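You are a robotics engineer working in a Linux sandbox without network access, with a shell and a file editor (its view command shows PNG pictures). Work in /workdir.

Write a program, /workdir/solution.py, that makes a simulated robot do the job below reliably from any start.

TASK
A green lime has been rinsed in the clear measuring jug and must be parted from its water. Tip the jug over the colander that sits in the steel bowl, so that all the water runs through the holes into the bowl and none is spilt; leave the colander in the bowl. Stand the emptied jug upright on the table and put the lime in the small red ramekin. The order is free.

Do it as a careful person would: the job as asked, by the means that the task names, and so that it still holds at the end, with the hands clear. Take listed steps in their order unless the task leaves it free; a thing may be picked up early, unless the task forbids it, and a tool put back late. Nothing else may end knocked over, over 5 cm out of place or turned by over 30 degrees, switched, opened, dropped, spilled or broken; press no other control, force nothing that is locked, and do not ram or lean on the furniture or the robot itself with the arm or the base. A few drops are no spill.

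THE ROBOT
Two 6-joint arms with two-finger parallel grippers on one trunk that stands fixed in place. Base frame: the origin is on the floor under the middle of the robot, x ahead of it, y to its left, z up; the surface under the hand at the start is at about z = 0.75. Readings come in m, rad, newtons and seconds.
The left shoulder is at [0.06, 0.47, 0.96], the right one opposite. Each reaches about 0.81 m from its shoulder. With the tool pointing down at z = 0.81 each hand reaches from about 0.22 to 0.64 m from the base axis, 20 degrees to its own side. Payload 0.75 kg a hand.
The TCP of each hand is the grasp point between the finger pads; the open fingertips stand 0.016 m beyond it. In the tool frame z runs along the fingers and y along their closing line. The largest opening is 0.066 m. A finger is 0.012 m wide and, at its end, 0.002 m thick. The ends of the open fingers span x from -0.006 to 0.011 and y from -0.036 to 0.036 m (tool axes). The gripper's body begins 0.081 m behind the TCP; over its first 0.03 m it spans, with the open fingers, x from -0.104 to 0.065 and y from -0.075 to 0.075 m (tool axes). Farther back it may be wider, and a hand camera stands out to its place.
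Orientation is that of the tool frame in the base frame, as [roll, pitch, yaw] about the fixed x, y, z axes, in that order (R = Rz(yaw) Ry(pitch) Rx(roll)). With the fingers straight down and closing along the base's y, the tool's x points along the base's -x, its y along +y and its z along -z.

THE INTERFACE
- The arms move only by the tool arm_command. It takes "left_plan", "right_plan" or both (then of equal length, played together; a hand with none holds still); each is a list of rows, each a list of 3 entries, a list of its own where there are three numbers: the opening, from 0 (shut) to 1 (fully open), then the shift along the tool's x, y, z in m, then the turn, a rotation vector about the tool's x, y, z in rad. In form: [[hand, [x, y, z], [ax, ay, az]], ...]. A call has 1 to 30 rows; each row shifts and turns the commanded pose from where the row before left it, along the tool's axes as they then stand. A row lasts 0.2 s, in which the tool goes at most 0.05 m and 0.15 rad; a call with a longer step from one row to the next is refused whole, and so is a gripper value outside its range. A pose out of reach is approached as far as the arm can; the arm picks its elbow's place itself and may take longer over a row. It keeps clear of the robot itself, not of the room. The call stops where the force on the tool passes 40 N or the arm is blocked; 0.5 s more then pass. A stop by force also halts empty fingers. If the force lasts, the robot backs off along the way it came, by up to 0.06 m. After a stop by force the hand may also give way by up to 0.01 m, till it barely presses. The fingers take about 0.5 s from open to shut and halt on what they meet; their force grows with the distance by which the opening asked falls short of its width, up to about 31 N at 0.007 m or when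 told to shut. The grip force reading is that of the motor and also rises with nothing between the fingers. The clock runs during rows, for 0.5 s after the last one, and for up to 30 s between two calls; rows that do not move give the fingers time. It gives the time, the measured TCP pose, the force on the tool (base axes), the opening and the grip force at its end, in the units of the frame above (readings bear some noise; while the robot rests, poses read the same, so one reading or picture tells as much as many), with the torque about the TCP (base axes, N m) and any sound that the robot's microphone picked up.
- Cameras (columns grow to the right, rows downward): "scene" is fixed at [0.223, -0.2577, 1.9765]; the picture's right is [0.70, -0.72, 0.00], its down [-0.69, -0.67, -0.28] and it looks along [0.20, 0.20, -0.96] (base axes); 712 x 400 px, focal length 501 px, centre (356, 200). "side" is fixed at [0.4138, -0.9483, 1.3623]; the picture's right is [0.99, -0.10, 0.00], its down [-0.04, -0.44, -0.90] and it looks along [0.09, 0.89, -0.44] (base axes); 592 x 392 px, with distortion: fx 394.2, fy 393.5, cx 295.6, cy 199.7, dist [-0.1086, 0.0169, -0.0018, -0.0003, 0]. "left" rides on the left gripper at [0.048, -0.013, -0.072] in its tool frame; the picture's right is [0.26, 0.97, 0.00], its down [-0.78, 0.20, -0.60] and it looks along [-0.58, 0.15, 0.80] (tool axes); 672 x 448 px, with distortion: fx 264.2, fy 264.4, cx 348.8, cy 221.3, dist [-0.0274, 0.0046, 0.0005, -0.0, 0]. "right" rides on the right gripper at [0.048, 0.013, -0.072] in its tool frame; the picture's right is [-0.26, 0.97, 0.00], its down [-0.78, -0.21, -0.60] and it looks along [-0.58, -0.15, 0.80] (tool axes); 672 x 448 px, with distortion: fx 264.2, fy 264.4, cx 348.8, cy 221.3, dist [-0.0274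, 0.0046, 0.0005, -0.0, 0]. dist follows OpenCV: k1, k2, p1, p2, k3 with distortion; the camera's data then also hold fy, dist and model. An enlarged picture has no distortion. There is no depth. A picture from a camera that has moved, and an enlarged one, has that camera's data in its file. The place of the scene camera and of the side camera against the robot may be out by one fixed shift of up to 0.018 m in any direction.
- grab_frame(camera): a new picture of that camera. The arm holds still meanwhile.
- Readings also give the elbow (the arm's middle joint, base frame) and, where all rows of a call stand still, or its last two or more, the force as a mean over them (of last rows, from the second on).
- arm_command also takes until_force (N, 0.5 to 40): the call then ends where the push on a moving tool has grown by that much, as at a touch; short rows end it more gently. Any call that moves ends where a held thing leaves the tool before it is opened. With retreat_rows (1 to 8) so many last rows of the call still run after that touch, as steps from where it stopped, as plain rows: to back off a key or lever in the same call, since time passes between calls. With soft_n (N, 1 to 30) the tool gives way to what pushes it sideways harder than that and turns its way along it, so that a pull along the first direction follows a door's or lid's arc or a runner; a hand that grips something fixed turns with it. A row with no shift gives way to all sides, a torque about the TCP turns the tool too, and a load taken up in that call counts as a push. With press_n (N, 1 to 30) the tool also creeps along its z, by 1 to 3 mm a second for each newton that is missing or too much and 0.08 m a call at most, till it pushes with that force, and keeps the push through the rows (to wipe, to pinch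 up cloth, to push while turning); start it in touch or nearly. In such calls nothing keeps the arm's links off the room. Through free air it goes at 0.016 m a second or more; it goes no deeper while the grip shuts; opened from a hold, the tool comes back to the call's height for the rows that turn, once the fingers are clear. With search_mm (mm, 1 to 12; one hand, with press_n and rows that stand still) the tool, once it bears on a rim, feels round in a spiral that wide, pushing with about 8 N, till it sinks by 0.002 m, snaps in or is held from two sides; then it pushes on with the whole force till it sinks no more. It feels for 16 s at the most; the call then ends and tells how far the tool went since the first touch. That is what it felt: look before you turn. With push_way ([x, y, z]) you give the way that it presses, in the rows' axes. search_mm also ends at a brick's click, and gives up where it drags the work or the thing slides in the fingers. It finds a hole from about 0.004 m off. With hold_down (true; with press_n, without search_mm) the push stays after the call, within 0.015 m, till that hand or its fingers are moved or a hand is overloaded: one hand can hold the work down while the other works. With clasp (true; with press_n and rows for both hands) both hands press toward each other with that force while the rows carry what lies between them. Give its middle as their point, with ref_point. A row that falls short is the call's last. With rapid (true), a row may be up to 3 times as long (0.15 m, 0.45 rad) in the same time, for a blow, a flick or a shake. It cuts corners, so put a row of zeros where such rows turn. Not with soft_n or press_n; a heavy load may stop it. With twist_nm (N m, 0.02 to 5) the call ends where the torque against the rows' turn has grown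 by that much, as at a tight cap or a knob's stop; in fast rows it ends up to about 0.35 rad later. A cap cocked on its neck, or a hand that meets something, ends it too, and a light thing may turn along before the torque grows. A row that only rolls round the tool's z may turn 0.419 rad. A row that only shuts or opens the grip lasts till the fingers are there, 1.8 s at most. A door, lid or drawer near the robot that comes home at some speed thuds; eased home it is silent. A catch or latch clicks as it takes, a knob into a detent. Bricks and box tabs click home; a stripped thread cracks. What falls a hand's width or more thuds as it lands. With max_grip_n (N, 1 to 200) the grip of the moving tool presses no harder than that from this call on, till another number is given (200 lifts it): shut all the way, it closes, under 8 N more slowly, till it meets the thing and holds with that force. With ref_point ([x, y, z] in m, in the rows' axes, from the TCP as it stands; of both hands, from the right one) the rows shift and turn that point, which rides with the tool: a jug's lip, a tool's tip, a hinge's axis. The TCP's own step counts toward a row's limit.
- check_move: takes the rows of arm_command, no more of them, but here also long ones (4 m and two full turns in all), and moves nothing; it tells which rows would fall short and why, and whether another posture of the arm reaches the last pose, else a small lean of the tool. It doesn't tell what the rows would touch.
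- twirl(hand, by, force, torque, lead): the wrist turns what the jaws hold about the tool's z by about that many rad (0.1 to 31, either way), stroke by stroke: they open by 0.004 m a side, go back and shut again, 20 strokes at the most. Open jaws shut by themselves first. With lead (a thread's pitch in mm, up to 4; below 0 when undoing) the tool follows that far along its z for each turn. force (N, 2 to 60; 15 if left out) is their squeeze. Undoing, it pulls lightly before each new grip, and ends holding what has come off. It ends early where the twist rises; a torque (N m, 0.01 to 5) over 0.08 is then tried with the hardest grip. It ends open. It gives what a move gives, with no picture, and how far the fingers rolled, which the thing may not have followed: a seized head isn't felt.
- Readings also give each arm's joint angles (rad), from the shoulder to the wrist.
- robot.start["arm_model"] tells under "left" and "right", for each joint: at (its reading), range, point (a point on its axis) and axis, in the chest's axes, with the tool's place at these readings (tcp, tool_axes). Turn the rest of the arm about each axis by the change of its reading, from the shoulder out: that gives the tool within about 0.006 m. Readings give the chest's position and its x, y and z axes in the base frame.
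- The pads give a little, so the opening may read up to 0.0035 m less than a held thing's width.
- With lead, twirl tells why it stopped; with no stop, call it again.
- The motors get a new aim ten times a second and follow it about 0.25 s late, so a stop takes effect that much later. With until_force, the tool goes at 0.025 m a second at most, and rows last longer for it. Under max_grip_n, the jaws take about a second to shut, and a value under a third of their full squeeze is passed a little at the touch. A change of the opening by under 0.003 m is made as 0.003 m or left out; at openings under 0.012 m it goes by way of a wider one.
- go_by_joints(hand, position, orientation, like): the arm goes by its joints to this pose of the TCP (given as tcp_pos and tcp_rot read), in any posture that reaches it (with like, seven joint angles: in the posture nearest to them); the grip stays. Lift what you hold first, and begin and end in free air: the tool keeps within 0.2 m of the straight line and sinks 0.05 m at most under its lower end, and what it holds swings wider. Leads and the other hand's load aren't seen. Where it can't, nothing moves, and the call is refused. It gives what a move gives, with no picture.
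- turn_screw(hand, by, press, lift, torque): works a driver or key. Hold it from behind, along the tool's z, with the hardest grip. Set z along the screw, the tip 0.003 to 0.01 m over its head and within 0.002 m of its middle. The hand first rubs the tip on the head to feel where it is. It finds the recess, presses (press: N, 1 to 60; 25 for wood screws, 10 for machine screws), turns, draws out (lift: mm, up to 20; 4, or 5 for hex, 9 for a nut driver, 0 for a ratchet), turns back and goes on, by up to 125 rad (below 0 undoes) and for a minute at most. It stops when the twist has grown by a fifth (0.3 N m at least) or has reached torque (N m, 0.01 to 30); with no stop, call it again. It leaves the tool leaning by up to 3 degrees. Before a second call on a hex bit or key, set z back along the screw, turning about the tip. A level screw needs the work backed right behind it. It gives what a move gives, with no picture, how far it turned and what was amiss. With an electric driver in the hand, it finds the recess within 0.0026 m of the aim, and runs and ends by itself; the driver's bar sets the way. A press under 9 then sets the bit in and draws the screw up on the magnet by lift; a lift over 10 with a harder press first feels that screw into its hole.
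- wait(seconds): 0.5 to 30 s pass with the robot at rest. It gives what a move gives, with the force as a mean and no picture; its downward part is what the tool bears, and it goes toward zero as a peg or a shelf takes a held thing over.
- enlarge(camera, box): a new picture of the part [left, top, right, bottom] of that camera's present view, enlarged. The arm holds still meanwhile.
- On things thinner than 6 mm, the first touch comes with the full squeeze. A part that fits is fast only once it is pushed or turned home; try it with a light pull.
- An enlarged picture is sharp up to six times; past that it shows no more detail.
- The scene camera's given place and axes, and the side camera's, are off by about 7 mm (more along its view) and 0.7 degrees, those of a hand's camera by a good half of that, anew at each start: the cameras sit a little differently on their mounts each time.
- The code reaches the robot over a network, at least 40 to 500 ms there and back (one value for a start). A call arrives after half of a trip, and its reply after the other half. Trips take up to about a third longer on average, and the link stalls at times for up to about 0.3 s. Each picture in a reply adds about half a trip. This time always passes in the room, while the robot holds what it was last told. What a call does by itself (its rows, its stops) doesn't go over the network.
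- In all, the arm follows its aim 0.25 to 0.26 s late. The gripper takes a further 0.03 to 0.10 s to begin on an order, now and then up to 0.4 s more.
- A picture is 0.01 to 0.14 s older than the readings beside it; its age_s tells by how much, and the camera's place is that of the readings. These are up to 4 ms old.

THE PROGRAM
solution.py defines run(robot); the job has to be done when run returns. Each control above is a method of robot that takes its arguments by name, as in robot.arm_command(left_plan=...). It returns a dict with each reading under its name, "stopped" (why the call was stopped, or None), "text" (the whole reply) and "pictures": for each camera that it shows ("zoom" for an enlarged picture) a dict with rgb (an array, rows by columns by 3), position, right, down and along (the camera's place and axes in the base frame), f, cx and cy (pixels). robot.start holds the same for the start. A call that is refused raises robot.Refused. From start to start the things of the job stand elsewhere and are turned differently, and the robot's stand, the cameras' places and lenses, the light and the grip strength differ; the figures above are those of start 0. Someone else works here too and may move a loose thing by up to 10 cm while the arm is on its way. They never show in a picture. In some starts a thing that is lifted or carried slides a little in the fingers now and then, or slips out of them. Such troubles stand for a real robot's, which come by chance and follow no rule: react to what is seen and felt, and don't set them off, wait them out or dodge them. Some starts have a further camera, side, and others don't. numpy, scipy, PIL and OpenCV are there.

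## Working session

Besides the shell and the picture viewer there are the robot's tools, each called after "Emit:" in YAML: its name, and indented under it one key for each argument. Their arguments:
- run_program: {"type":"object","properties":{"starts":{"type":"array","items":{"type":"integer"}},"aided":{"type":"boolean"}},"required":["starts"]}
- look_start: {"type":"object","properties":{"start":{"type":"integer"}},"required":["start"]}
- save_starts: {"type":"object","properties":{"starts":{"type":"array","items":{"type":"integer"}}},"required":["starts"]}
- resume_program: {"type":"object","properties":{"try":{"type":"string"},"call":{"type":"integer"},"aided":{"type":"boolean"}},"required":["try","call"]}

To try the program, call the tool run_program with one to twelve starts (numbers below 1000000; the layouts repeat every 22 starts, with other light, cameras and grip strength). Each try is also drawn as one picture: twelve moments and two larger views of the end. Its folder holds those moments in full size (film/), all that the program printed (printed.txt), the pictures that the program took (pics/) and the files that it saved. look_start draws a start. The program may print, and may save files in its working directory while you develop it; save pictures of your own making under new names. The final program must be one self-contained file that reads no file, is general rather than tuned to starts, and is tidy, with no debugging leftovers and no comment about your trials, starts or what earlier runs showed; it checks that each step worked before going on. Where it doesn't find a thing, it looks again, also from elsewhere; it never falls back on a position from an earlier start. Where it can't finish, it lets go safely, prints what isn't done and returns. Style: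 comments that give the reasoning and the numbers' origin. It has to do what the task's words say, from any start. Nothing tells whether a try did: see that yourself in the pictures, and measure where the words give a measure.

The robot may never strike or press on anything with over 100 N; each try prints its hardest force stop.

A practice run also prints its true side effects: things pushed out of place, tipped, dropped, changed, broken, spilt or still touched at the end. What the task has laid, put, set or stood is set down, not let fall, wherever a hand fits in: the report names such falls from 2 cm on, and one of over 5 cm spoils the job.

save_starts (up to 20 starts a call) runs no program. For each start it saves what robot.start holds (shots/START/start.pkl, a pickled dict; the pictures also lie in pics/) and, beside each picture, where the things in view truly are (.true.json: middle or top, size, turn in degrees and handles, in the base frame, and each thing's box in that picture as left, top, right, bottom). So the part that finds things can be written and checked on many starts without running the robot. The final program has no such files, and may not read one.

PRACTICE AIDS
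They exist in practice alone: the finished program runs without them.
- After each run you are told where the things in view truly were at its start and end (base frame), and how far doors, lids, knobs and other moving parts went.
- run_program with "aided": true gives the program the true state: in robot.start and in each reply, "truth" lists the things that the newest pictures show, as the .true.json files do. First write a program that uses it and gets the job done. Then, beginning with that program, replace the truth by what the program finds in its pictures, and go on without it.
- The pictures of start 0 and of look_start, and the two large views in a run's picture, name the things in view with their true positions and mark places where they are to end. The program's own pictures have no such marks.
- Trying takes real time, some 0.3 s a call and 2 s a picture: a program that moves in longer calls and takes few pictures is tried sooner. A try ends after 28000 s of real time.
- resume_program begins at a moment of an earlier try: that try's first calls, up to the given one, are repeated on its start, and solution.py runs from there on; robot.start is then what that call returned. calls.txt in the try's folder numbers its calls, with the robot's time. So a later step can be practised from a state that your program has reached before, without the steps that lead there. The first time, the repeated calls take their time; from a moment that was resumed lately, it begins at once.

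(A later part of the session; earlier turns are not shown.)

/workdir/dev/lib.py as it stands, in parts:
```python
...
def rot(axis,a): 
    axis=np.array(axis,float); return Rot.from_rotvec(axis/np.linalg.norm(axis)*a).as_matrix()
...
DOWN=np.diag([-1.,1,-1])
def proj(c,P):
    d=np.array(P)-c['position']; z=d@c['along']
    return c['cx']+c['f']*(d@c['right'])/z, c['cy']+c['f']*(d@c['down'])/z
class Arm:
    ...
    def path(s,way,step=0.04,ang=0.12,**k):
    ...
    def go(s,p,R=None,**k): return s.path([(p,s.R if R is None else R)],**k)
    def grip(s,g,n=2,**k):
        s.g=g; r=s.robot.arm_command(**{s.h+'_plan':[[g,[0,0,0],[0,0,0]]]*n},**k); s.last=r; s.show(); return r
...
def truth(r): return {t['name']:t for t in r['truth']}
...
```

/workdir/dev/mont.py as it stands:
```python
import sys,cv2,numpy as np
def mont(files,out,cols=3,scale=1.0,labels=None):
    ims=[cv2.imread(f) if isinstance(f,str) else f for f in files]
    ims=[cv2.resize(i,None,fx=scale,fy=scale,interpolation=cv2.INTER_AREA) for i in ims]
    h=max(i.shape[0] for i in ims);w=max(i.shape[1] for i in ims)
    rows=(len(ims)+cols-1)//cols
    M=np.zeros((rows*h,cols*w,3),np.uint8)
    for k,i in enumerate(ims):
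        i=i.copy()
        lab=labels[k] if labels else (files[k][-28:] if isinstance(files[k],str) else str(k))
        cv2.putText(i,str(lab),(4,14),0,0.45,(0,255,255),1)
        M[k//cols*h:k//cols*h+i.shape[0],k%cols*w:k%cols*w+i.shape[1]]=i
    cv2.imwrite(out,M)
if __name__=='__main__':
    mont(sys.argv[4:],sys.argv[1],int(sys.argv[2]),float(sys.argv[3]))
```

View /workdir/dev/m1.png

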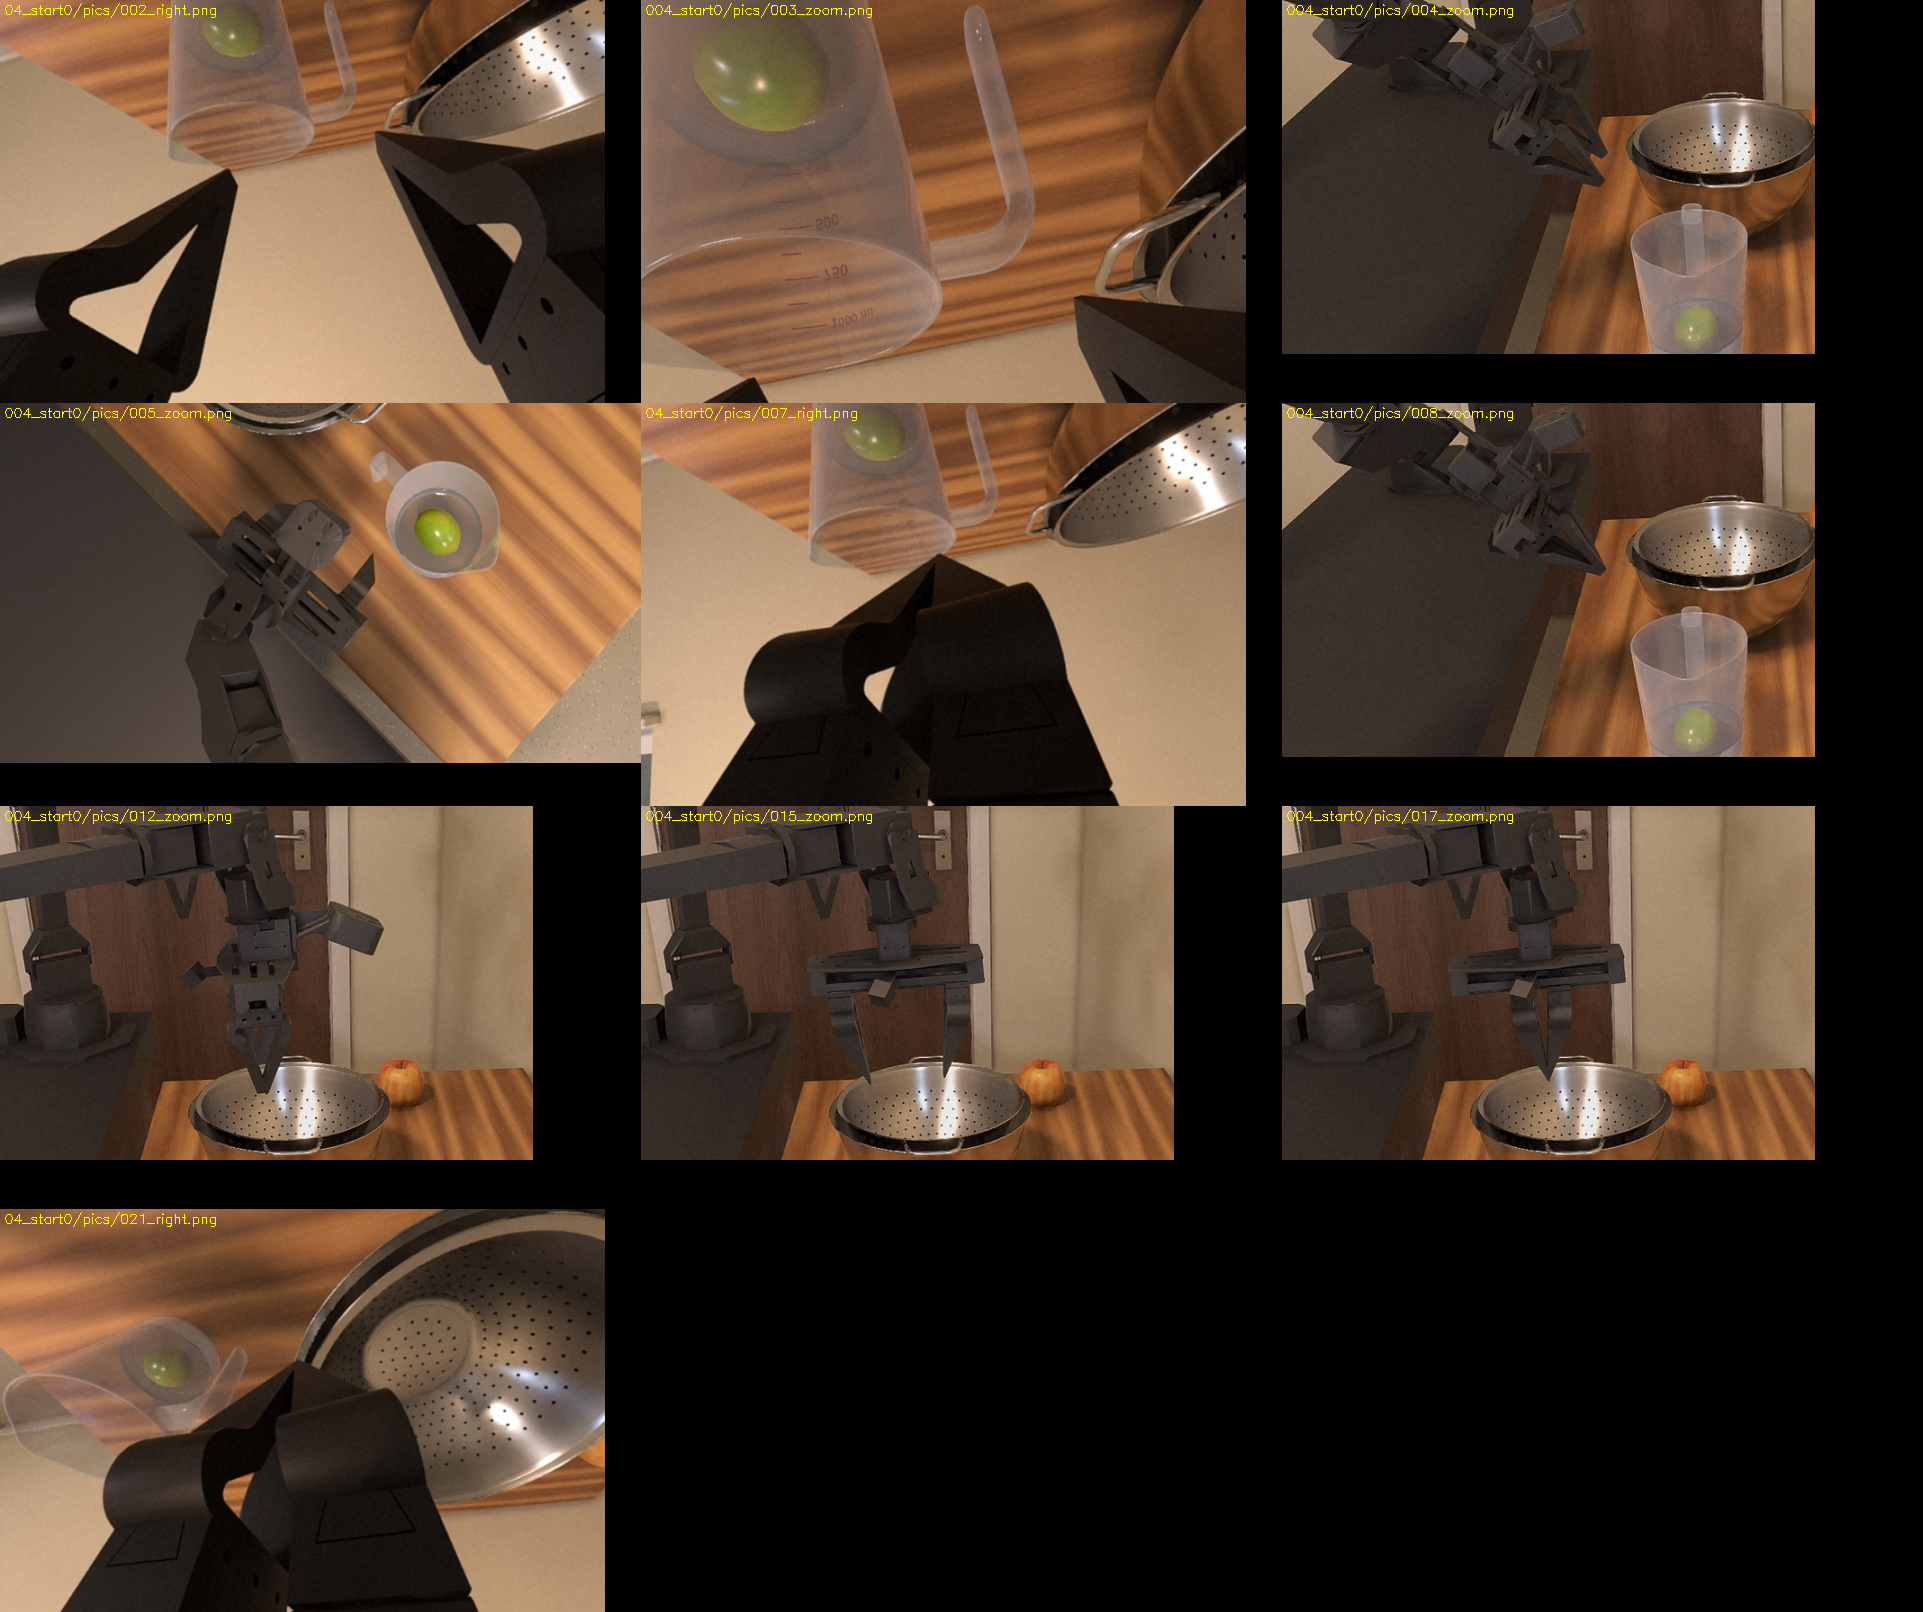

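```bash
cd /workdir; cat > dev/common.py <<'E'
import json,pickle,glob,sys,cv2,numpy as np
def load(s):
    d=pickle.load(open(f'/workdir/shots/{s}/start.pkl','rb'))
    T={};B={}
    for f in glob.glob(f'/workdir/shots/{s}/pics/*.true.json'):
        cam=f.split('000_')[1].split('.')[0];B[cam]={}
        for t in json.load(open(f))['things']:
            T[t['name']]=t
            if 'box' in t: B[cam][t['name']]=t['box']
    return d,T,B
def loadpic(f):
    c=json.load(open(f.replace('.png','.json')))
    for k in('position','right','down','along','dist'):
        if k in c: c[k]=np.array(c[k],float)
    c['rgb']=cv2.imread(f)[:,:,::-1].copy(); return c
def project(c,P):
    d=np.atleast_2d(P)-c['position']; z=d@c['along']; x=d@c['right']/z; y=d@c['down']/z
    if 'dist' in c:
        k1,k2,p1,p2,k3=c['dist']; r2=x*x+y*y; g=1+k1*r2+k2*r2**2+k3*r2**3
        x,y=x*g+2*p1*x*y+p2*(r2+2*x*x), y*g+p1*(r2+2*y*y)+2*p2*x*y
    return np.stack([c['cx']+c['f']*x,c['cy']+c.get('fy',c['f'])*y],-1)
E
cat > dev/t1.py <<'E'
from common import *
for s in range(0,40,2):
    d,T,B=load(s); out=f'{s:2d} '
    for cam in('scene','left','right'):
        c=d['pictures'][cam]; out+=' | '+cam
        for n in('lime','ramekin'):
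            if n in B.get(cam,{}):
                b=B[cam][n]
                if min(b)<=0: continue
                e=np.array([b[0]+b[2],b[1]+b[3]])/2-project(c,T[n]['centre'])[0]
                out+=f' {n[0]} {np.round(np.degrees(e/c["f"]),1)}'
    print(out)
m=d['arm_model']['right'];P=np.array(m['point'])
print(np.linalg.norm(P[3]-P[1]),np.linalg.norm(P[5]-P[3]),np.linalg.norm(np.array(m['tcp'])-P[5]))
E
cd dev; python3 t1.py
```

```text
 0  | scene l [-0.3 -0.3] r [-0.4 -0.3] | left l [ 1.3 -4.8] r [ 1.5 -0.2] | right l [-2.8 -1.6] r [-2.1  0.5]
 2  | scene l [-1.   0.6] r [-1.2  0.3] | left l [0.5 4.9] r [0.4 1.3] | right l [ 0.6 -1.9]
 4  | scene l [-0.3 -0.1] r [-0.2 -0.2] | left l [-4.5 -3.4] r [ 1.  -3.4] | right l [0.6 1.9] r [3.9 2.2]
 6  | scene l [0.5 0.8] r [0.3 0.5] | left l [-5.4 -4.3] r [-1.1 -4.4] | right l [ 1.9 -3.1]
 8  | scene l [0.6 1.5] r [1.  1.4] | left l [-1.1  1.6] r [-0.3  1.7] | right l [-1.8  2. ]
10  | scene l [0.1 0.1] r [0.2 0.1] | left l [-5.4 -6.5] r [-4.6 -0.4] | right l [ 3.8 -1.7] r [3.9 2.6]
12  | scene l [ 0.8 -0.3] r [ 0.1 -0.4] | left l [-2.9 -5.8] r [-0.1 -0. ] | right l [0.  1.1]
14  | scene l [ 0.2 -0.6] r [ 0.1 -1.1] | left l [-0.3  1.6] r [-1.2  1.9] | right l [-0.3 -0.8]
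16  | scene l [ 0.1 -0.7] r [ 0.7 -0.9] | left r [-1.7 -1.5] | right l [ 3.  -2.7]
18  | scene l [ 0.6 -0.2] r [ 0.5 -0.1] | left l [-5.3 -2.4] r [-3.6  2.8] | right l [-2.   5.2]
20  | scene l [ 0.1 -1.5] r [ 0.5 -1.7] | left l [-2.3 -6.5] r [ 1.9 -1.2] | right l [0.2 2.1]
22  | scene l [-0.8  1. ] r [-0.8  1.1] | left l [ 2.3 -3.9] r [-0.6  0. ] | right l [-1.3 -2.5] r [ 3.1 -4.1]
24  | scene l [0.3 0.2] r [ 0.2 -0.1] | left l [0.9 5.3] r [0.8 1. ] | right l [ 1.4 -2.4]
26  | scene l [ 0.3 -0.7] r [ 0.5 -0.7] | left l [-4.7 -4.2] r [ 0.8 -3.5] | right l [-0.5  2.3] r [0.3 3.4]
28  | scene l [-0.3  0.2] r [-0.1 -0.4] | left l [-4.9 -2.9] r [-0.7 -5.3] | right l [ 1.9 -3.4] r [  0.2 -10.7]
30  | scene l [0.7 0.6] r [0.5 0.3] | left l [0.2 3.1] r [-0.5  2.3] | right l [-1.8  2.1]
32  | scene l [ 0.8 -1. ] r [ 1.1 -0.9] | left l [-7.1 -8.3] r [-3.2 -0.4] | right l [ 4.1 -2.5] r [3.4 0.7]
34  | scene l [ 0.7 -0.1] r [0.6 0. ] | left r [-1.2 -0.6] | right l [-0.4  1.4] r [-13.4   6.7]
36  | scene l [-0.3  0.4] r [-0.5  0.3] | left l [1.4 3.7] r [-1.2  3.7] | right l [ 0.1 -0.3]
38  | scene l [-0.6 -0.3] r [-0.2 -0.9] | left l [-4.5 -2.9] r [-2.2 -2.1] | right l [ 3.5 -0.6] r [-0.5 -4.8]
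0.30581808318018083 0.30003854752348075 0.19972005407569865
```

```bash
cd /workdir; cat > dev/e2.py <<'E'
def zoom(robot,cam,P,size):
    c=robot.start['pictures'][cam]; u,v=proj(c,P); w=size*c['f']/((np.array(P)-c['position'])@c['along'])/2
    H,W=c['rgb'].shape[:2]
    r=robot.enlarge(camera=cam,box=[int(max(0,u-w*W/H)),int(max(0,v-w)),int(min(W,u+w*W/H)),int(min(H,v+w))])
    T=truth(r)
    print('   ',{k[:6]:(T[k]['centre'],T[k]['yaw'],T[k]['tilt'],T[k]['foot_top_z']) for k in('measuring jug','lime') if k in T})
    return r
def run(robot):
    T=truth(robot.start)
    A=Arm(robot,'right');B=Arm(robot,'left')
    B.go([0.28,0.42,1.12],DOWN)
    J=np.array(T['measuring jug']['centre'])+[0,-0.015,0];J[2]=0.895
    C=np.array(T['steel mixing bowl']['centre']);C[2]=0.887
    phi=np.radians(35);beta=np.radians(50)
    Rg=rot(Z,phi)@rot(Y,beta-np.pi/2)@DOWN
    pg=J+0.057*Rg[:,1]-0.016*Z
    A.go(pg+0.08*Z-0.02*Rg[:,2],Rg)
    robot.grab_frame(camera='right')
    A.go(pg,step=0.015)
    robot.grab_frame(camera='right')
    zoom(robot,'side',pg-0.03*Z,0.25)
    A.grip(0,4)
    robot.grab_frame(camera='right')
    zoom(robot,'side',pg-0.03*Z,0.25)
    A.go(pg+0.03*Z,step=0.01)
    zoom(robot,'side',pg-0.03*Z,0.25)
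    A.go(pg+0.18*Z,step=0.02)
    robot.grab_frame(camera='right')
    zoom(robot,'side',pg+0.15*Z,0.25)
    lip=J-0.072*Y-0.005*Z
    u=C-[0.06,-0.47,0];u[2]=0;u/=np.linalg.norm(u)
    s=rot(Z,-np.pi/2-0.2)@u
    d=rot(Z,np.radians(20))@(-Y)
    yaw=np.arctan2(np.cross(d,s)[2],d@s)
    def P(th,h,off=0.0):
        Q=rot(np.cross(Z,s),np.radians(th))@rot(Z,yaw)
        return C-0.02*u+off*s+h*Z+Q@(pg-lip),Q@Rg
    for th,h in((0,.17),(25,.155),(45,.125),(60,.095),(75,.06),(90,.035),(100,.025),(110,.02),(120,.02)):
        print(th); A.path([P(th,h)],step=0.02,ang=0.06)
        zoom(robot,'side',C+0.05*Z,0.35)
        if th in(60,75,110): robot.grab_frame(camera='right')
    robot.wait(seconds=2)
    zoom(robot,'scene',C,0.35)
    A.path([P(th,h) for th,h in((90,.05),(60,.1),(45,.13),(25,.16),(0,.17))],step=0.02,ang=0.08)
    A.go(pg+0.18*Z,Rg,step=0.02)
    robot.grab_frame(camera='right')
    zoom(robot,'side',pg+0.15*Z,0.25)
    A.go(pg+0.02*Z,Rg,step=0.02)
    A.go(pg,Rg,step=0.005)
    zoom(robot,'side',pg-0.03*Z,0.25)
    A.grip(1,3)
    A.go(pg+0.1*Z)
    zoom(robot,'scene',C,0.3)
E
cat dev/lib.py dev/e2.py > solution.py
```

```text
(no output)
```

Emit:
run_program:
  starts: [0]
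  aided: true

```text
start 0: the program ran to its end; ended at 58 s after 47 calls; force stops 4, the hardest at 40 N; side effects: none; picture: runs/005_start0/film.png
truly, at the start (base frame, m): measuring jug middle [0.38, -0.178, 0.822], turned 90.0 degrees; steel mixing bowl middle [0.42, 0.087, 0.812], turned 90.0 degrees; side table top top [0.52, 0.03, 0.75], turned 90.0 degrees; lime middle [0.38, -0.193, 0.777], turned 90.0 degrees; ramekin middle [0.467, 0.321, 0.773], turned -117.0 degrees; colander middle [0.42, 0.087, 0.824], turned 90.0 degrees
truly, at the end (base frame, m): measuring jug middle [0.36, -0.148, 0.822], turned 101.0 degrees; steel mixing bowl middle [0.417, 0.084, 0.812], turned 85.0 degrees; side table top top [0.52, 0.03, 0.75], turned 90.0 degrees; lime middle [0.412, 0.133, 0.81], turned 47.0 degrees; ramekin middle [0.467, 0.321, 0.773], turned -117.0 degrees; colander middle [0.416, 0.084, 0.824], turned 81.0 degrees
0.801, 0.0, 1.279, 2.19, 1.197, -0.838] []
    {'measur': ([0.37, 0.154, 1.0], 19.0, 99, [0.889, 1.111]), 'lime': ([0.422, 0.068, 0.91], 63.0, 104, [0.869, 0.951])}
110
t=33.9 right p=[0.4338 0.061  1.0272] err=[-4.9  5.8  1.1] rerr=[-0.1 -0.7  0.2] F=[-8.7, -7.9, 5.4] T=[-0.54, -0.07, -0.26] w=0.0023 gf=30.9 q=[0.74, 0.869, 0.0, 1.279, 2.327, 1.312, -0.813] [('heard', 'thud')]
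    {'measur': ([0.381, 0.144, 1.002], 0.0, 109, [0.883, 1.122]), 'lime': ([0.413, 0.133, 0.811], 46.0, 59, [0.766, 0.855])}
120
t=35.7 right p=[0.4472 0.0479 1.0176] err=[-5.9  6.9 -1.2] rerr=[-0.3 -0.2 -0.1] F=[-16.7, -15.1, 5.9] T=[-0.58, -0.03, -0.2] w=0.0023 gf=30.9 q=[0.737, 0.93, 0.0, 1.274, 2.463, 1.408, -0.763] []
    {'measur': ([0.391, 0.131, 1.008], -9.0, 119, [0.884, 1.132]), 'lime': ([0.413, 0.133, 0.811], 46.0, 59, [0.766, 0.855])}
    {'measur': ([0.391, 0.131, 1.009], -9.0, 119, [0.885, 1.133]), 'lime': ([0.413, 0.133, 0.811], 46.0, 59, [0.766, 0.855])}
t=45.3 right p=[0.3241 0.164  1.0522] err=[-4.2  1.   6.2] rerr=[ 3.1  3.1 -0. ] F=[-5.9, -13.9, -3.4] T=[0.46, 0.01, 0.04] w=0.0023 gf=30.6 q=[1.183, 0.927, 0.0, 0.269, -0.028, 1.225, 0.15] []
t=49.2 right p=[ 0.3444 -0.1417  1.0394] err=[ -2.9   4.6 -19.6] rerr=[2.4 3.9 0.4] F=[9.9, 14.5, 2.7] T=[-0.25, 0.33, -0.11] w=0.0023 gf=30.8 q=[0.915, -0.129, 0.0, 1.934, -0.199, 0.688, 0.435] []
    {'measur': ([0.373, -0.16, 0.964], 94.0, 5, [0.882, 1.046]), 'lime': ([0.412, 0.133, 0.81], 47.0, 60, [0.766, 0.855])}
t=52.0 right p=[ 0.3387 -0.131   0.9027] err=[-8.6 15.3  3.7] rerr=[4.7 1.5 0.7] F=[-1.3, 4.4, 8.9] T=[-0.71, 0.04, -0.44] w=0.0028 gf=31.0 q=[0.953, 0.091, 0.0, 2.217, -0.916, 0.197, 1.208] []
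t=53.6 right p=[ 0.3395 -0.1233  0.8966] err=[-7.8 23.  17.6] rerr=[ 5.8 -0.4  2.2] F=[-5.0, 1.6, 15.3] T=[-0.63, -0.23, -0.26] w=0.0035 gf=31.5 q=[0.963, 0.12, 0.0, 2.225, -1.297, 0.166, 1.573] []
    {'measur': ([0.363, -0.142, 0.822], 96.0, 0, [0.75, 0.895]), 'lime': ([0.412, 0.133, 0.81], 47.0, 60, [0.766, 0.855])}
t=56.0 right p=[ 0.3366 -0.1292  0.8801] err=[-10.7  17.1   1.1] rerr=[4.4 1.5 1.1] F=[-1.0, 3.7, 6.5] T=[-0.84, 0.02, -0.36] w=0.0655 gf=0.0 q=[0.962, 0.15, 0.0, 2.236, -1.283, 0.168, 1.58] []
t=57.3 right p=[ 0.3379 -0.1418  0.9547] err=[ -9.4   4.5 -24.3] rerr=[2.  3.5 0.5] F=[0.0, 0.7, -10.8] T=[0.25, -0.14, 0.15] w=0.066 gf=0.0 q=[0.935, -0.035, 0.0, 2.131, -0.372, 0.415, 0.63] []
    {'measur': ([0.36, -0.148, 0.822], 101.0, 0, [0.75, 0.895]), 'lime': ([0.412, 0.133, 0.81], 47.0, 60, [0.766, 0.855])}
```

```bash
cd /workdir; head -42 runs/005_start0/printed.txt | cut -c1-260; python3 dev/mont.py dev/m1.png 4 0.7 $(ls runs/005_start0/pics/*.png | grep -v /000_)
```

```text
t=1.9 left p=[0.282  0.4194 1.1194] err=[ 2.  -0.6 -0.6] rerr=[-0.2  0.1 -0.1] F=[10.4, -3.2, 7.3] T=[-0.01, -0.31, 0.02] w=0.066 gf=0.0 q=[0.22, -0.414, 0.0, 1.782, 0.005, 1.775, 0.218] []
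t=4.2 right p=[ 0.3366 -0.1532  0.9703] err=[-0.2  0.5 -4. ] rerr=[-0.8  0.8 -0.2] F=[8.0, 13.6, 0.4] T=[-0.41, 0.09, -0.16] w=0.066 gf=0.0 q=[0.956, -0.084, 0.0, 2.133, -0.476, 0.492, 0.698] []
t=6.5 right p=[ 0.3486 -0.143   0.8888] err=[1.3 3.3 9.8] rerr=[ 1.1 -0.6 -0.2] F=[-1.2, 3.2, 4.5] T=[-0.28, -0.12, -0.29] w=0.066 gf=0.0 q=[0.946, 0.126, 0.0, 2.225, -1.134, 0.236, 1.388] []
    {'measur': ([0.38, -0.178, 0.822], 90.0, 0, [0.75, 0.895]), 'lime': ([0.38, -0.193, 0.777], 90.0, 0, [0.754, 0.8])}
t=9.0 right p=[ 0.3511 -0.1449  0.8881] err=[3.8 1.4 9.1] rerr=[ 0.5 -1.   0.3] F=[-1.3, -0.9, 4.9] T=[-0.61, -0.28, -0.32] w=0.0035 gf=30.9 q=[0.937, 0.127, 0.0, 2.225, -1.136, 0.232, 1.37] []
    {'measur': ([0.376, -0.168, 0.824], 94.0, 3, [0.746, 0.903]), 'lime': ([0.379, -0.186, 0.78], 95.0, 3, [0.755, 0.805])}
t=11.1 right p=[ 0.343  -0.1507  0.892 ] err=[ -4.3  -4.4 -17. ] rerr=[-1.4  2.  -0.5] F=[2.4, -1.6, -15.6] T=[0.51, 0.05, 0.25] w=0.0032 gf=30.9 q=[0.941, 0.098, 0.0, 2.215, -0.801, 0.286, 1.052] []
    {'measur': ([0.366, -0.173, 0.826], 92.0, 2, [0.752, 0.9]), 'lime': ([0.368, -0.183, 0.782], 95.0, 12, [0.751, 0.813])}
t=13.6 right p=[ 0.3467 -0.1456  1.0404] err=[ -0.6   0.7 -18.6] rerr=[-1.4  2.1 -0.4] F=[-0.1, 2.0, -15.5] T=[0.41, -0.1, 0.12] w=0.0028 gf=31.2 q=[0.937, -0.12, 0.0, 1.913, -0.297, 0.744, 0.489] []
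    {'measur': ([0.378, -0.167, 0.974], 93.0, 2, [0.897, 1.051]), 'lime': ([0.39, -0.175, 0.929], 98.0, 28, [0.892, 0.965])}
0
t=17.9 right p=[0.3288 0.1572 1.04  ] err=[ 0.5 -5.8 -6. ] rerr=[-0.9  0.6 -0.8] F=[-6.1, -17.4, -6.3] T=[0.39, 0.01, -0.04] w=0.0025 gf=31.3 q=[1.194, 0.932, 0.0, 0.283, -0.098, 1.251, 0.147] []
    {'measur': ([0.369, 0.156, 0.967], 118.0, 4, [0.887, 1.047]), 'lime': ([0.378, 0.149, 0.922], 121.0, 10, [0.893, 0.951])}
25
STOP stopped in row 5 (right hand): the force on the tool passed its limit at 40 N (the readings are from after the stop); the commanded pose is now the measured one
t=19.7 right p=[0.3332 0.1566 1.0331] err=[0. 0. 0.] rerr=[0. 0. 0.] F=[-13.6, -33.5, -11.8] T=[0.43, -0.02, 0.02] w=0.0025 gf=31.1 q=[1.147, 0.84, 0.0, 0.497, 0.047, 1.105, 0.152] []
    {'measur': ([0.365, 0.159, 0.954], 118.0, 10, [0.867, 1.042]), 'lime': ([0.37, 0.148, 0.906], 125.0, 10, [0.878, 0.934])}
45
STOP stopped in row 3 (right hand): the force on the tool passed its limit at 40 N (the readings are from after the stop); the commanded pose is now the measured one
t=21.7 right p=[0.3377 0.1551 1.0144] err=[0. 0. 0.] rerr=[0. 0. 0.] F=[-15.6, -33.1, -12.4] T=[0.37, -0.06, -0.02] w=0.0025 gf=30.6 q=[1.119, 0.82, 0.0, 0.597, 0.134, 1.033, 0.14] []
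    {'measur': ([0.364, 0.161, 0.933], 117.0, 14, [0.839, 1.028]), 'lime': ([0.375, 0.155, 0.884], 125.0, 28, [0.851, 0.916])}
60
STOP stopped in row 4 (right hand): the force on the tool passed its limit at 40 N (the readings are from after the stop); the commanded pose is now the measured one
t=23.4 right p=[0.3406 0.1525 0.9949] err=[0. 0. 0.] rerr=[0. 0. 0.] F=[-13.5, -29.3, -10.5] T=[0.32, -0.1, -0.08] w=0.0025 gf=31.0 q=[1.089, 0.799, 0.0, 0.71, 0.251, 0.949, 0.099] []
    {'measur': ([0.362, 0.159, 0.911], 116.0, 18, [0.81, 1.012]), 'lime': ([0.377, 0.149, 0.858], 122.0, 35, [0.822, 0.893])}
75
STOP stopped in row 4 (right hand): the force on the tool passed its limit at 40 N (the readings are from after the stop); the commanded pose is now the measured one
t=25.4 right p=[0.3521 0.1439 0.9785] err=[0. 0. 0.] rerr=[0. 0. 0.] F=[-17.9, -29.7, -7.6] T=[0.21, -0.15, -0.16] w=0.0025 gf=31.1 q=[1.033, 0.778, 0.0, 0.827, 0.433, 0.869, -0.002] []
    {'measur': ([0.364, 0.156, 0.89], 114.0, 25, [0.78, 0.999]), 'lime': ([0.376, 0.15, 0.836], 117.0, 45, [0.801, 0.87])}
90
t=30.7 right p=[0.4042 0.0897 1.0474] err=[-4.   4.7  2.7] rerr=[-0.  -0.9  0.3] F=[2.2, 3.0, 3.9] T=[-0.62, -0.1, -0.33] w=0.0023 gf=30.3 q=[0.778, 0.74, 0.0, 1.267, 2.047, 1.077, -0.834] []
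    {'measur': ([0.361, 0.164, 0.996], 46.0, 89, [0.894, 1.098]), 'lime': ([0.334, 0.194, 0.958], 81.0, 63, [0.919, 0.997])}
100
t=32.3 right p=[0.4187 0.0754 1.0387] err=[-4.8  5.5  3.9] rerr=[-0.1 -1.   0.3] F=[2.7, 3.9, 3.4] T=[-0.56, -0.11, -0.32] w=0.0023 gf=31.6 q=[0.756, 0.801, 0.0, 1.279, 2.19, 1.197, -0.838] []
    {'measur': ([0.37, 0.154, 1.0], 19.0, 99, [0.889, 1.111]), 'lime': ([0.422, 0.068, 0.91], 63.0, 104, [0.869, 0.951])}
110
t=33.9 right p=[0.4338 0.061  1.0272] err=[-4.9  5.8  1.1] rerr=[-0.1 -0.7  0.2] F=[-8.7, -7.9, 5.4] T=[-0.54, -0.07, -0.26] w=0.0023 gf=30.9 q=[0.74, 0.869, 0.0, 1.279, 2.327, 1.312, -0.813] [('heard', 'thud')]
    {'measur': ([0.381, 0.144, 1.002], 0.0, 109, [0.883, 1.122]), 'lime': ([0.413, 0.133, 0.811], 46.0, 59, [0.766, 0.855])}
120
t=35.7 right p=[0.4472 0.0479 1.0176] err=[-5.9  6.9 -1.2] rerr=[-0.3 -0.2 -0.1] F=[-16.7, -15.1, 5.9] T=[-0.58, -0.03, -0.2] w=0.0023 gf=30.9 q=[0.737, 0.93, 0.0, 1.274, 2.463, 1.408, -0.763] []
    {'measur': ([0.391, 0.131, 1.008], -9.0, 119, [0.884, 1.132]), 'lime': ([0.413, 0.133, 0.811], 46.0, 59, [0.766, 0.855])}
    {'measur': ([0.391, 0.131, 1.009], -9.0, 119, [0.885, 1.133]), 'lime': ([0.413, 0.133, 0.811], 46.0, 59, [0.766, 0.855])}
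```

View /workdir/dev/m1.png

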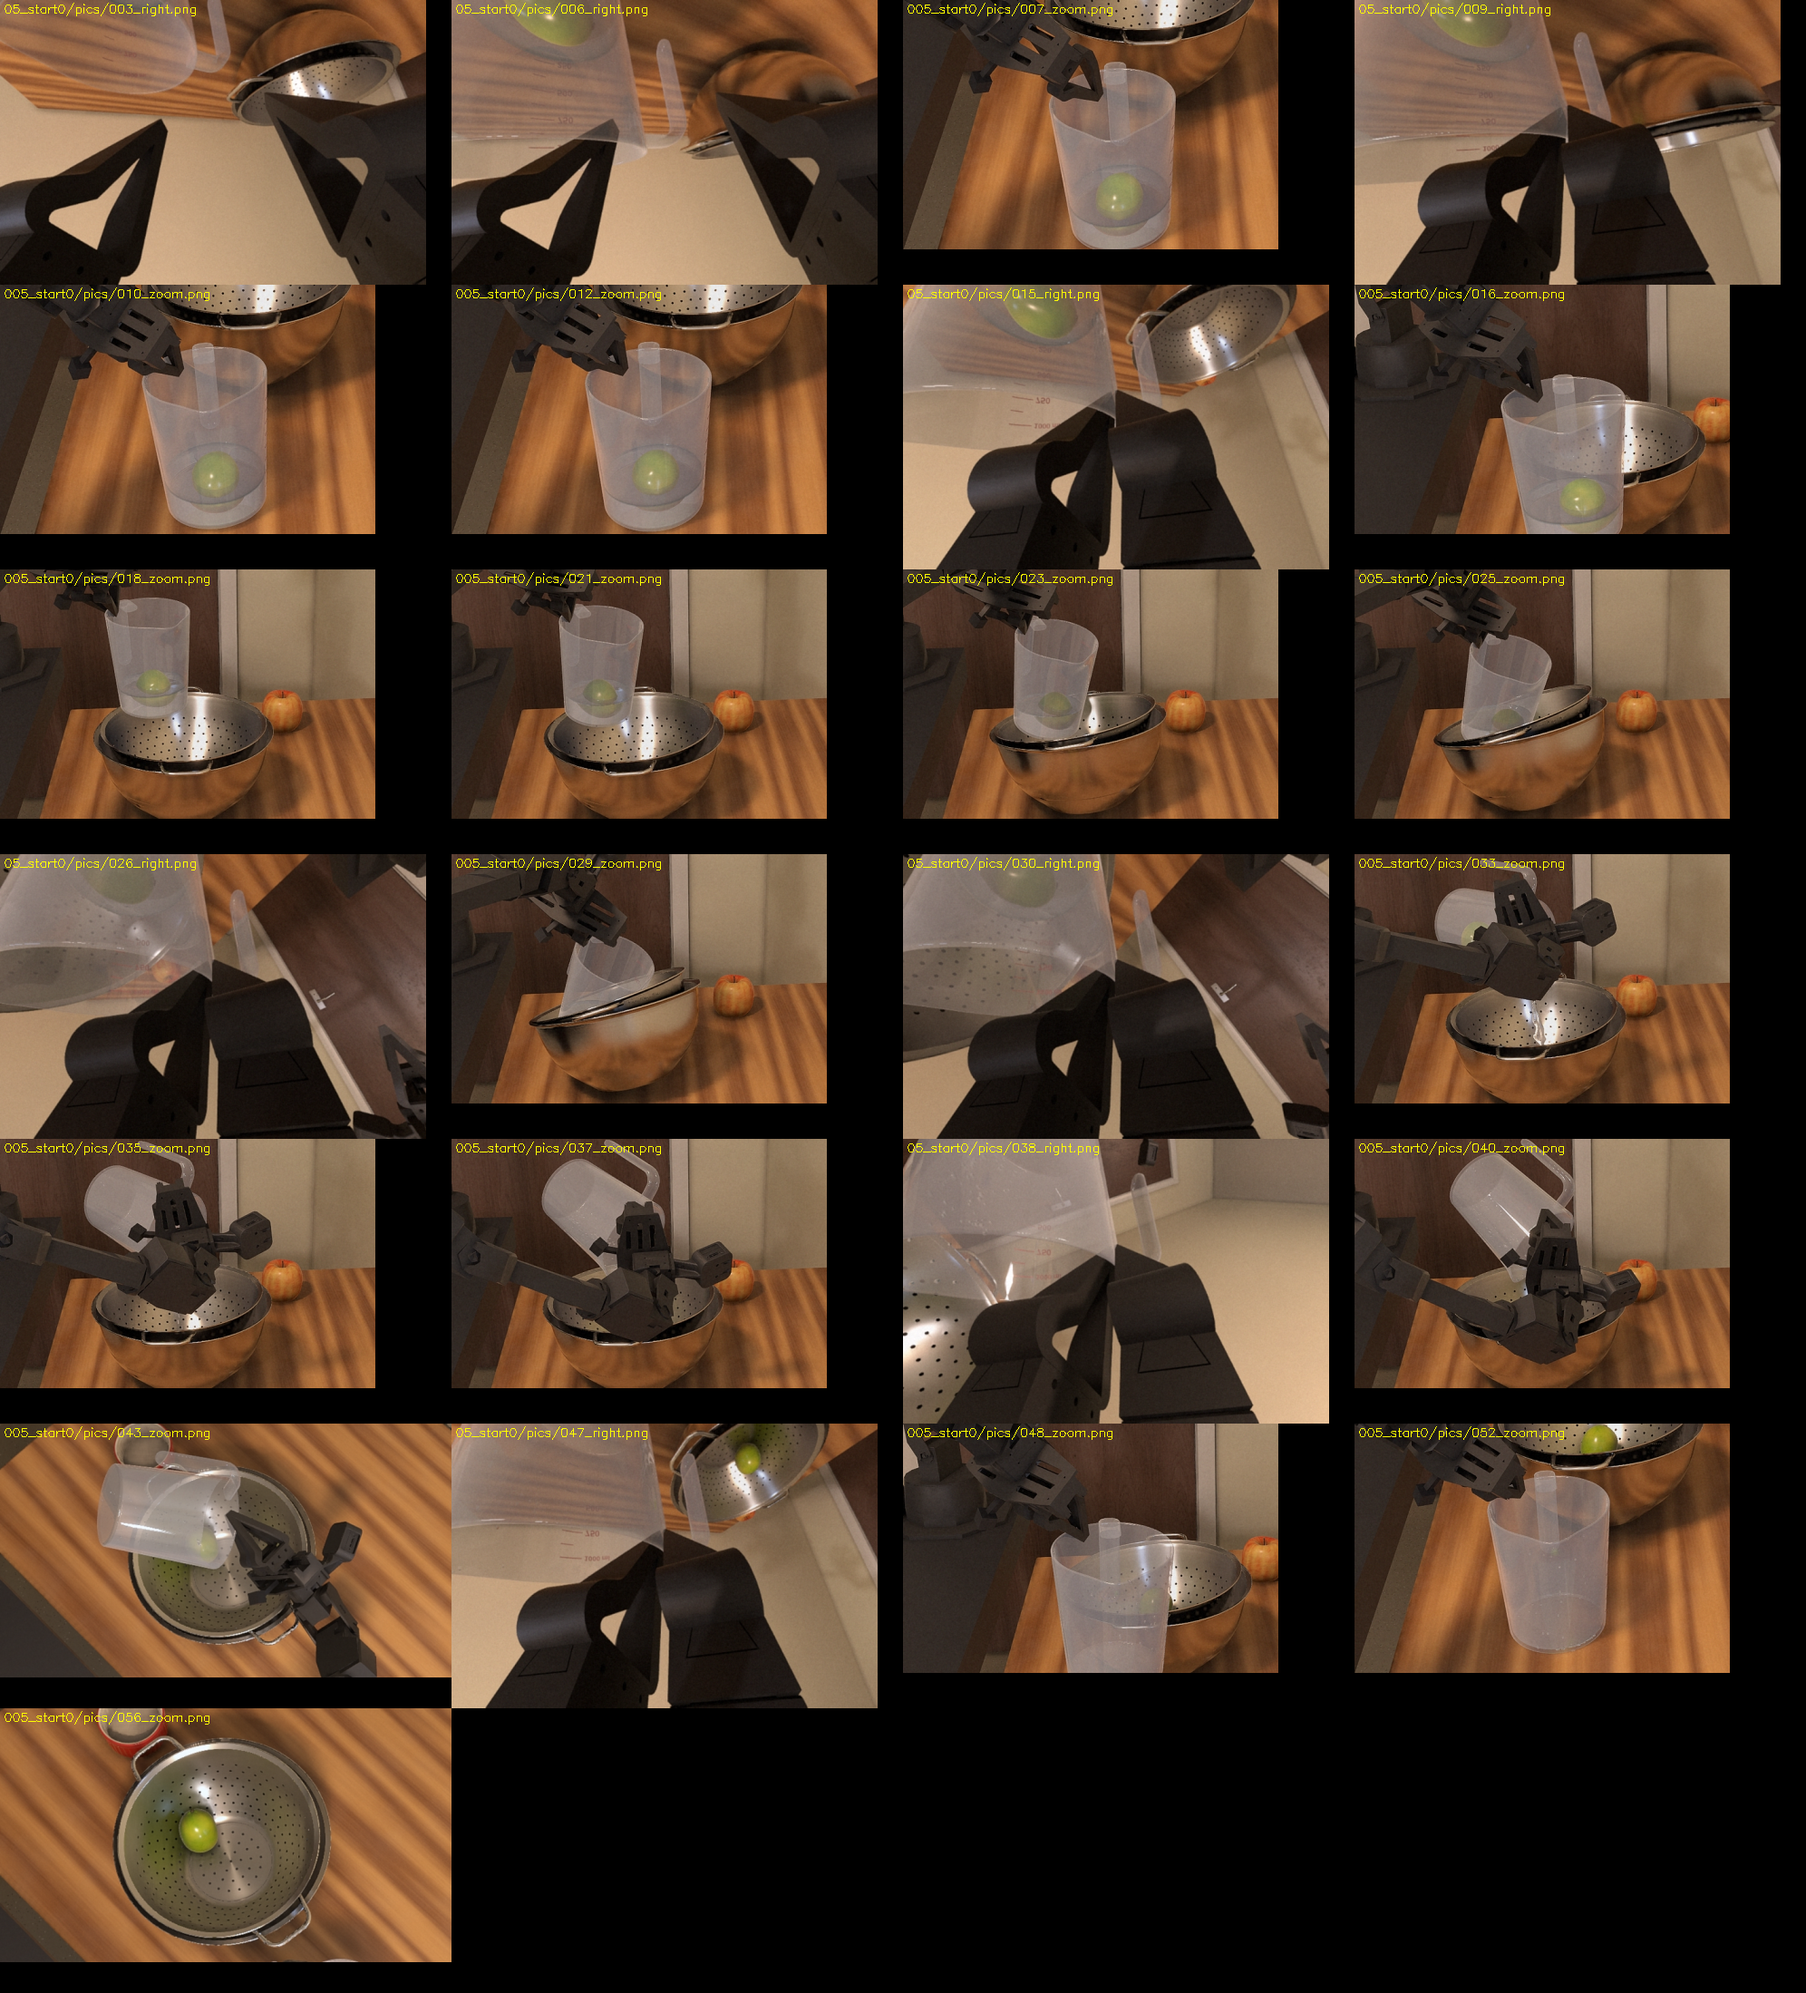

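```bash
cd /workdir; cat > dev/kin.py <<'E'
import numpy as np,pickle,re
from scipy.spatial.transform import Rotation as Rot
M=pickle.load(open('/workdir/shots/0/start.pkl','rb'))['arm_model']
def fk(h,q):
    m=M[h];R=np.eye(3);t=np.array([0,0,0.96]);P=[];A=[]
    for i in (0,1,3,4,5,6):
        a=np.array(m['axis'][i]);a/=np.linalg.norm(a);p=np.array(m['point'][i])
        P.append(R@p+t);A.append(R@a)
        Q=Rot.from_rotvec(a*(q[i]-m['at'][i])).as_matrix()
        t=t+R@(p-Q@p);R=R@Q
    tcp=R@np.array(m['tcp'])+t
    J=np.array([np.r_[np.cross(a,tcp-p),a] for a,p in zip(A,P)]).T
    return tcp,R@np.array(m['tool_axes']).T,J
if __name__=='__main__':
    import sys
    np.set_printoptions(precision=2,suppress=True,linewidth=200)
    for f in sys.argv[1:]:
      for l in open(f):
        g=re.match(r't=(\S+) (\w+) p=\[(.*?)\] err=\[(.*?)\] rerr=\[(.*?)\] F=\[(.*?)\] T=\[(.*?)\].*q=\[(.*?)\]',l)
        if not g: continue
        v=lambda s:np.array([float(x) for x in s.replace(',',' ').split()])
        q=v(g[8]);p,R,J=fk(g[2],q)
        W=np.r_[v(g[6]),v(g[7])]
        dq=np.linalg.solve(J,np.r_[v(g[4])/1000,np.radians(v(g[5]))])
        print(g[1],g[2][0],'fkerr %.1f'%(np.linalg.norm(p-v(g[3]))*1000),'q',q[[1,3,5]],'|F| %.0f'%np.linalg.norm(W[:3]),'tau',J.T@W,'dq deg',np.degrees(dq))
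E
python3 dev/kin.py runs/004_start0/printed.txt runs/005_start0/printed.txt
```

```text
2.2 r fkerr 0.3 q [0.04 2.04 1.02] |F| 9 tau [ 0.53 -1.82 -3.63 -1.07 -0.77  0.05] dq deg [ 0.09 -0.36 -0.53  0.18  0.57  0.31]
4.6 r fkerr 0.2 q [0.04 2.04 1.01] |F| 3 tau [-0.16 -1.02 -0.99 -0.35  0.2   0.05] dq deg [ 0.18 -0.34 -0.28 -0.06  0.42  0.31]
6.8 r fkerr 0.6 q [0.04 2.04 1.01] |F| 3 tau [-0.64 -0.87 -0.09 -0.24  0.3  -0.01] dq deg [ 0.23 -0.33 -0.25 -0.07  0.43  0.24]
8.9 r fkerr 0.4 q [0.24 1.28 1.61] |F| 22 tau [-0.41  2.    6.12 -0.23  3.58  0.01] dq deg [ 0.14 -0.86  1.03  0.14 -0.8   0.05]
12.8 r fkerr 0.4 q [0.25 1.26 1.62] |F| 8 tau [ 0.04  0.43  2.09 -0.1   1.44  0.03] dq deg [-0.18 -0.52  0.3   0.53 -0.07  0.24]
14.6 r fkerr 0.3 q [0.25 1.26 1.62] |F| 6 tau [ 0.05  0.17  1.45 -0.07  1.12 -0.04] dq deg [-0.18 -0.49  0.25  0.53 -0.05 -0.15]
18.2 r fkerr 0.4 q [0.81 0.43 1.91] |F| 33 tau [-0.06  3.61  5.82  0.05  5.76 -0.04] dq deg [ 0.06  1.2  -3.23  0.06  1.94 -0.12]
19.3 r fkerr 0.5 q [0.7  0.89 1.59] |F| 35 tau [-0.23 -2.19 -7.93 -0.08 -6.61 -0.08] dq deg [ 0.13  2.81 -2.31 -0.01  1.61  0.04]
1.9 l fkerr 0.3 q [-0.41  1.78  1.77] |F| 13 tau [ 0.16 -0.24 -3.96  0.11 -2.47  0.02] dq deg [-0.15  0.39 -0.19  0.22 -0.15 -0.21]
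4.2 r fkerr 0.1 q [-0.08  2.13  0.49] |F| 16 tau [ 1.07  0.38 -4.38 -0.29 -2.15 -0.05] dq deg [ 0.07  0.76 -0.52  0.8   0.85 -0.57]
6.5 r fkerr 0.7 q [0.13 2.23 0.24] |F| 6 tau [ 1.03 -1.93 -2.05 -0.12 -0.37  0.02] dq deg [ 0.17 -1.01 -0.47  1.    0.24 -0.65]
9.0 r fkerr 0.5 q [0.13 2.23 0.23] |F| 5 tau [-0.16 -1.7  -0.79 -0.28  0.64 -0.19] dq deg [-0.29 -0.89 -0.48  0.74  0.1  -1.56]
11.1 r fkerr 0.6 q [0.1  2.21 0.29] |F| 16 tau [-0.97  6.23  4.81  0.43  0.76  0.07] dq deg [-0.06  1.76  0.6   1.26 -0.18 -0.39]
13.6 r fkerr 0.8 q [-0.12  1.91  0.74] |F| 16 tau [0.73 6.41 5.58 0.88 0.94 0.07] dq deg [-0.12  1.86  0.59  0.8  -0.05  0.14]
17.9 r fkerr 0.8 q [0.93 0.28 1.25] |F| 19 tau [-0.88  2.46  3.13 -0.02  3.32  0.16] dq deg [-0.15 -6.93 14.49 -0.45 -6.4   1.39]
19.7 r fkerr 0.4 q [0.84 0.5  1.1 ] |F| 38 tau [-0.62  5.04  7.57 -0.11  6.64  0.07] dq deg [ 0. -0.  0.  0.  0. -0.]
21.7 r fkerr 0.3 q [0.82 0.6  1.03] |F| 39 tau [ 0.54  6.12  8.79 -0.12  6.84  0.04] dq deg [ 0. -0.  0.  0.  0.  0.]
23.4 r fkerr 0.7 q [0.8  0.71 0.95] |F| 34 tau [ 0.12  5.69  8.37 -0.54  5.9   0.03] dq deg [ 0. -0.  0.  0.  0.  0.]
25.4 r fkerr 0.6 q [0.78 0.83 0.87] |F| 36 tau [ 2.17  4.24  8.28 -0.56  5.99  0.02] dq deg [ 0. -0.  0.  0.  0.  0.]
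30.7 r fkerr 0.8 q [0.74 1.27 1.08] |F| 5 tau [-0.53 -1.8  -1.51  0.42 -0.65 -0.08] dq deg [ 0.57  0.04 -0.72 -0.35 -0.48 -0.22]
32.3 r fkerr 0.8 q [0.8  1.28 1.2 ] |F| 6 tau [-0.4  -1.49 -1.39  0.42 -0.76 -0.14] dq deg [ 0.65 -0.15 -0.71 -0.4  -0.66 -0.25]
33.9 r fkerr 0.6 q [0.87 1.28 1.31] |F| 13 tau [ 1.41 -3.91 -0.72 -0.5   1.86 -0.15] dq deg [ 0.71  0.08 -0.51 -0.05 -0.51 -0.53]
35.7 r fkerr 1.2 q [0.93 1.27 1.41] |F| 23 tau [ 2.61 -4.7  -0.11 -1.31  3.5  -0.14] dq deg [ 0.95  0.03  0.01  0.47 -0.68 -0.83]
45.3 r fkerr 0.5 q [0.93 0.27 1.23] |F| 15 tau [0.1  0.52 1.58 0.21 2.29 0.1 ] dq deg [ -0.65  -9.69  18.72   3.58 -10.69   1.25]
49.2 r fkerr 0.7 q [-0.13  1.93  0.69] |F| 18 tau [ 0.76  0.61 -4.69  0.09 -2.72  0.1 ] dq deg [-1.51  1.29  1.88  6.81 -3.22 -3.65]
52.0 r fkerr 0.4 q [0.09 2.22 0.2 ] |F| 10 tau [ 1.23 -3.46 -3.52 -0.16 -0.6  -0.01] dq deg [ 0.74  0.02  0.18 -1.66 -4.01  4.7 ]
53.6 r fkerr 0.3 q [0.12 2.23 0.17] |F| 16 tau [ 1.92 -6.31 -4.41 -0.48 -0.44 -0.24] dq deg [  1.27  -1.    -0.57 -13.74  -3.57  15.43]
56.0 r fkerr 0.6 q [0.15 2.24 0.17] |F| 8 tau [ 1.   -2.34 -2.38 -0.23 -0.04 -0.14] dq deg [  1.16   0.47   0.12 -11.78  -3.52  14.6 ]
57.3 r fkerr 0.6 q [-0.04  2.13  0.41] |F| 11 tau [ 0.34  4.35  3.65  0.25  0.72 -0.05] dq deg [-0.33  1.98  2.35  5.63 -4.58 -2.82]
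```

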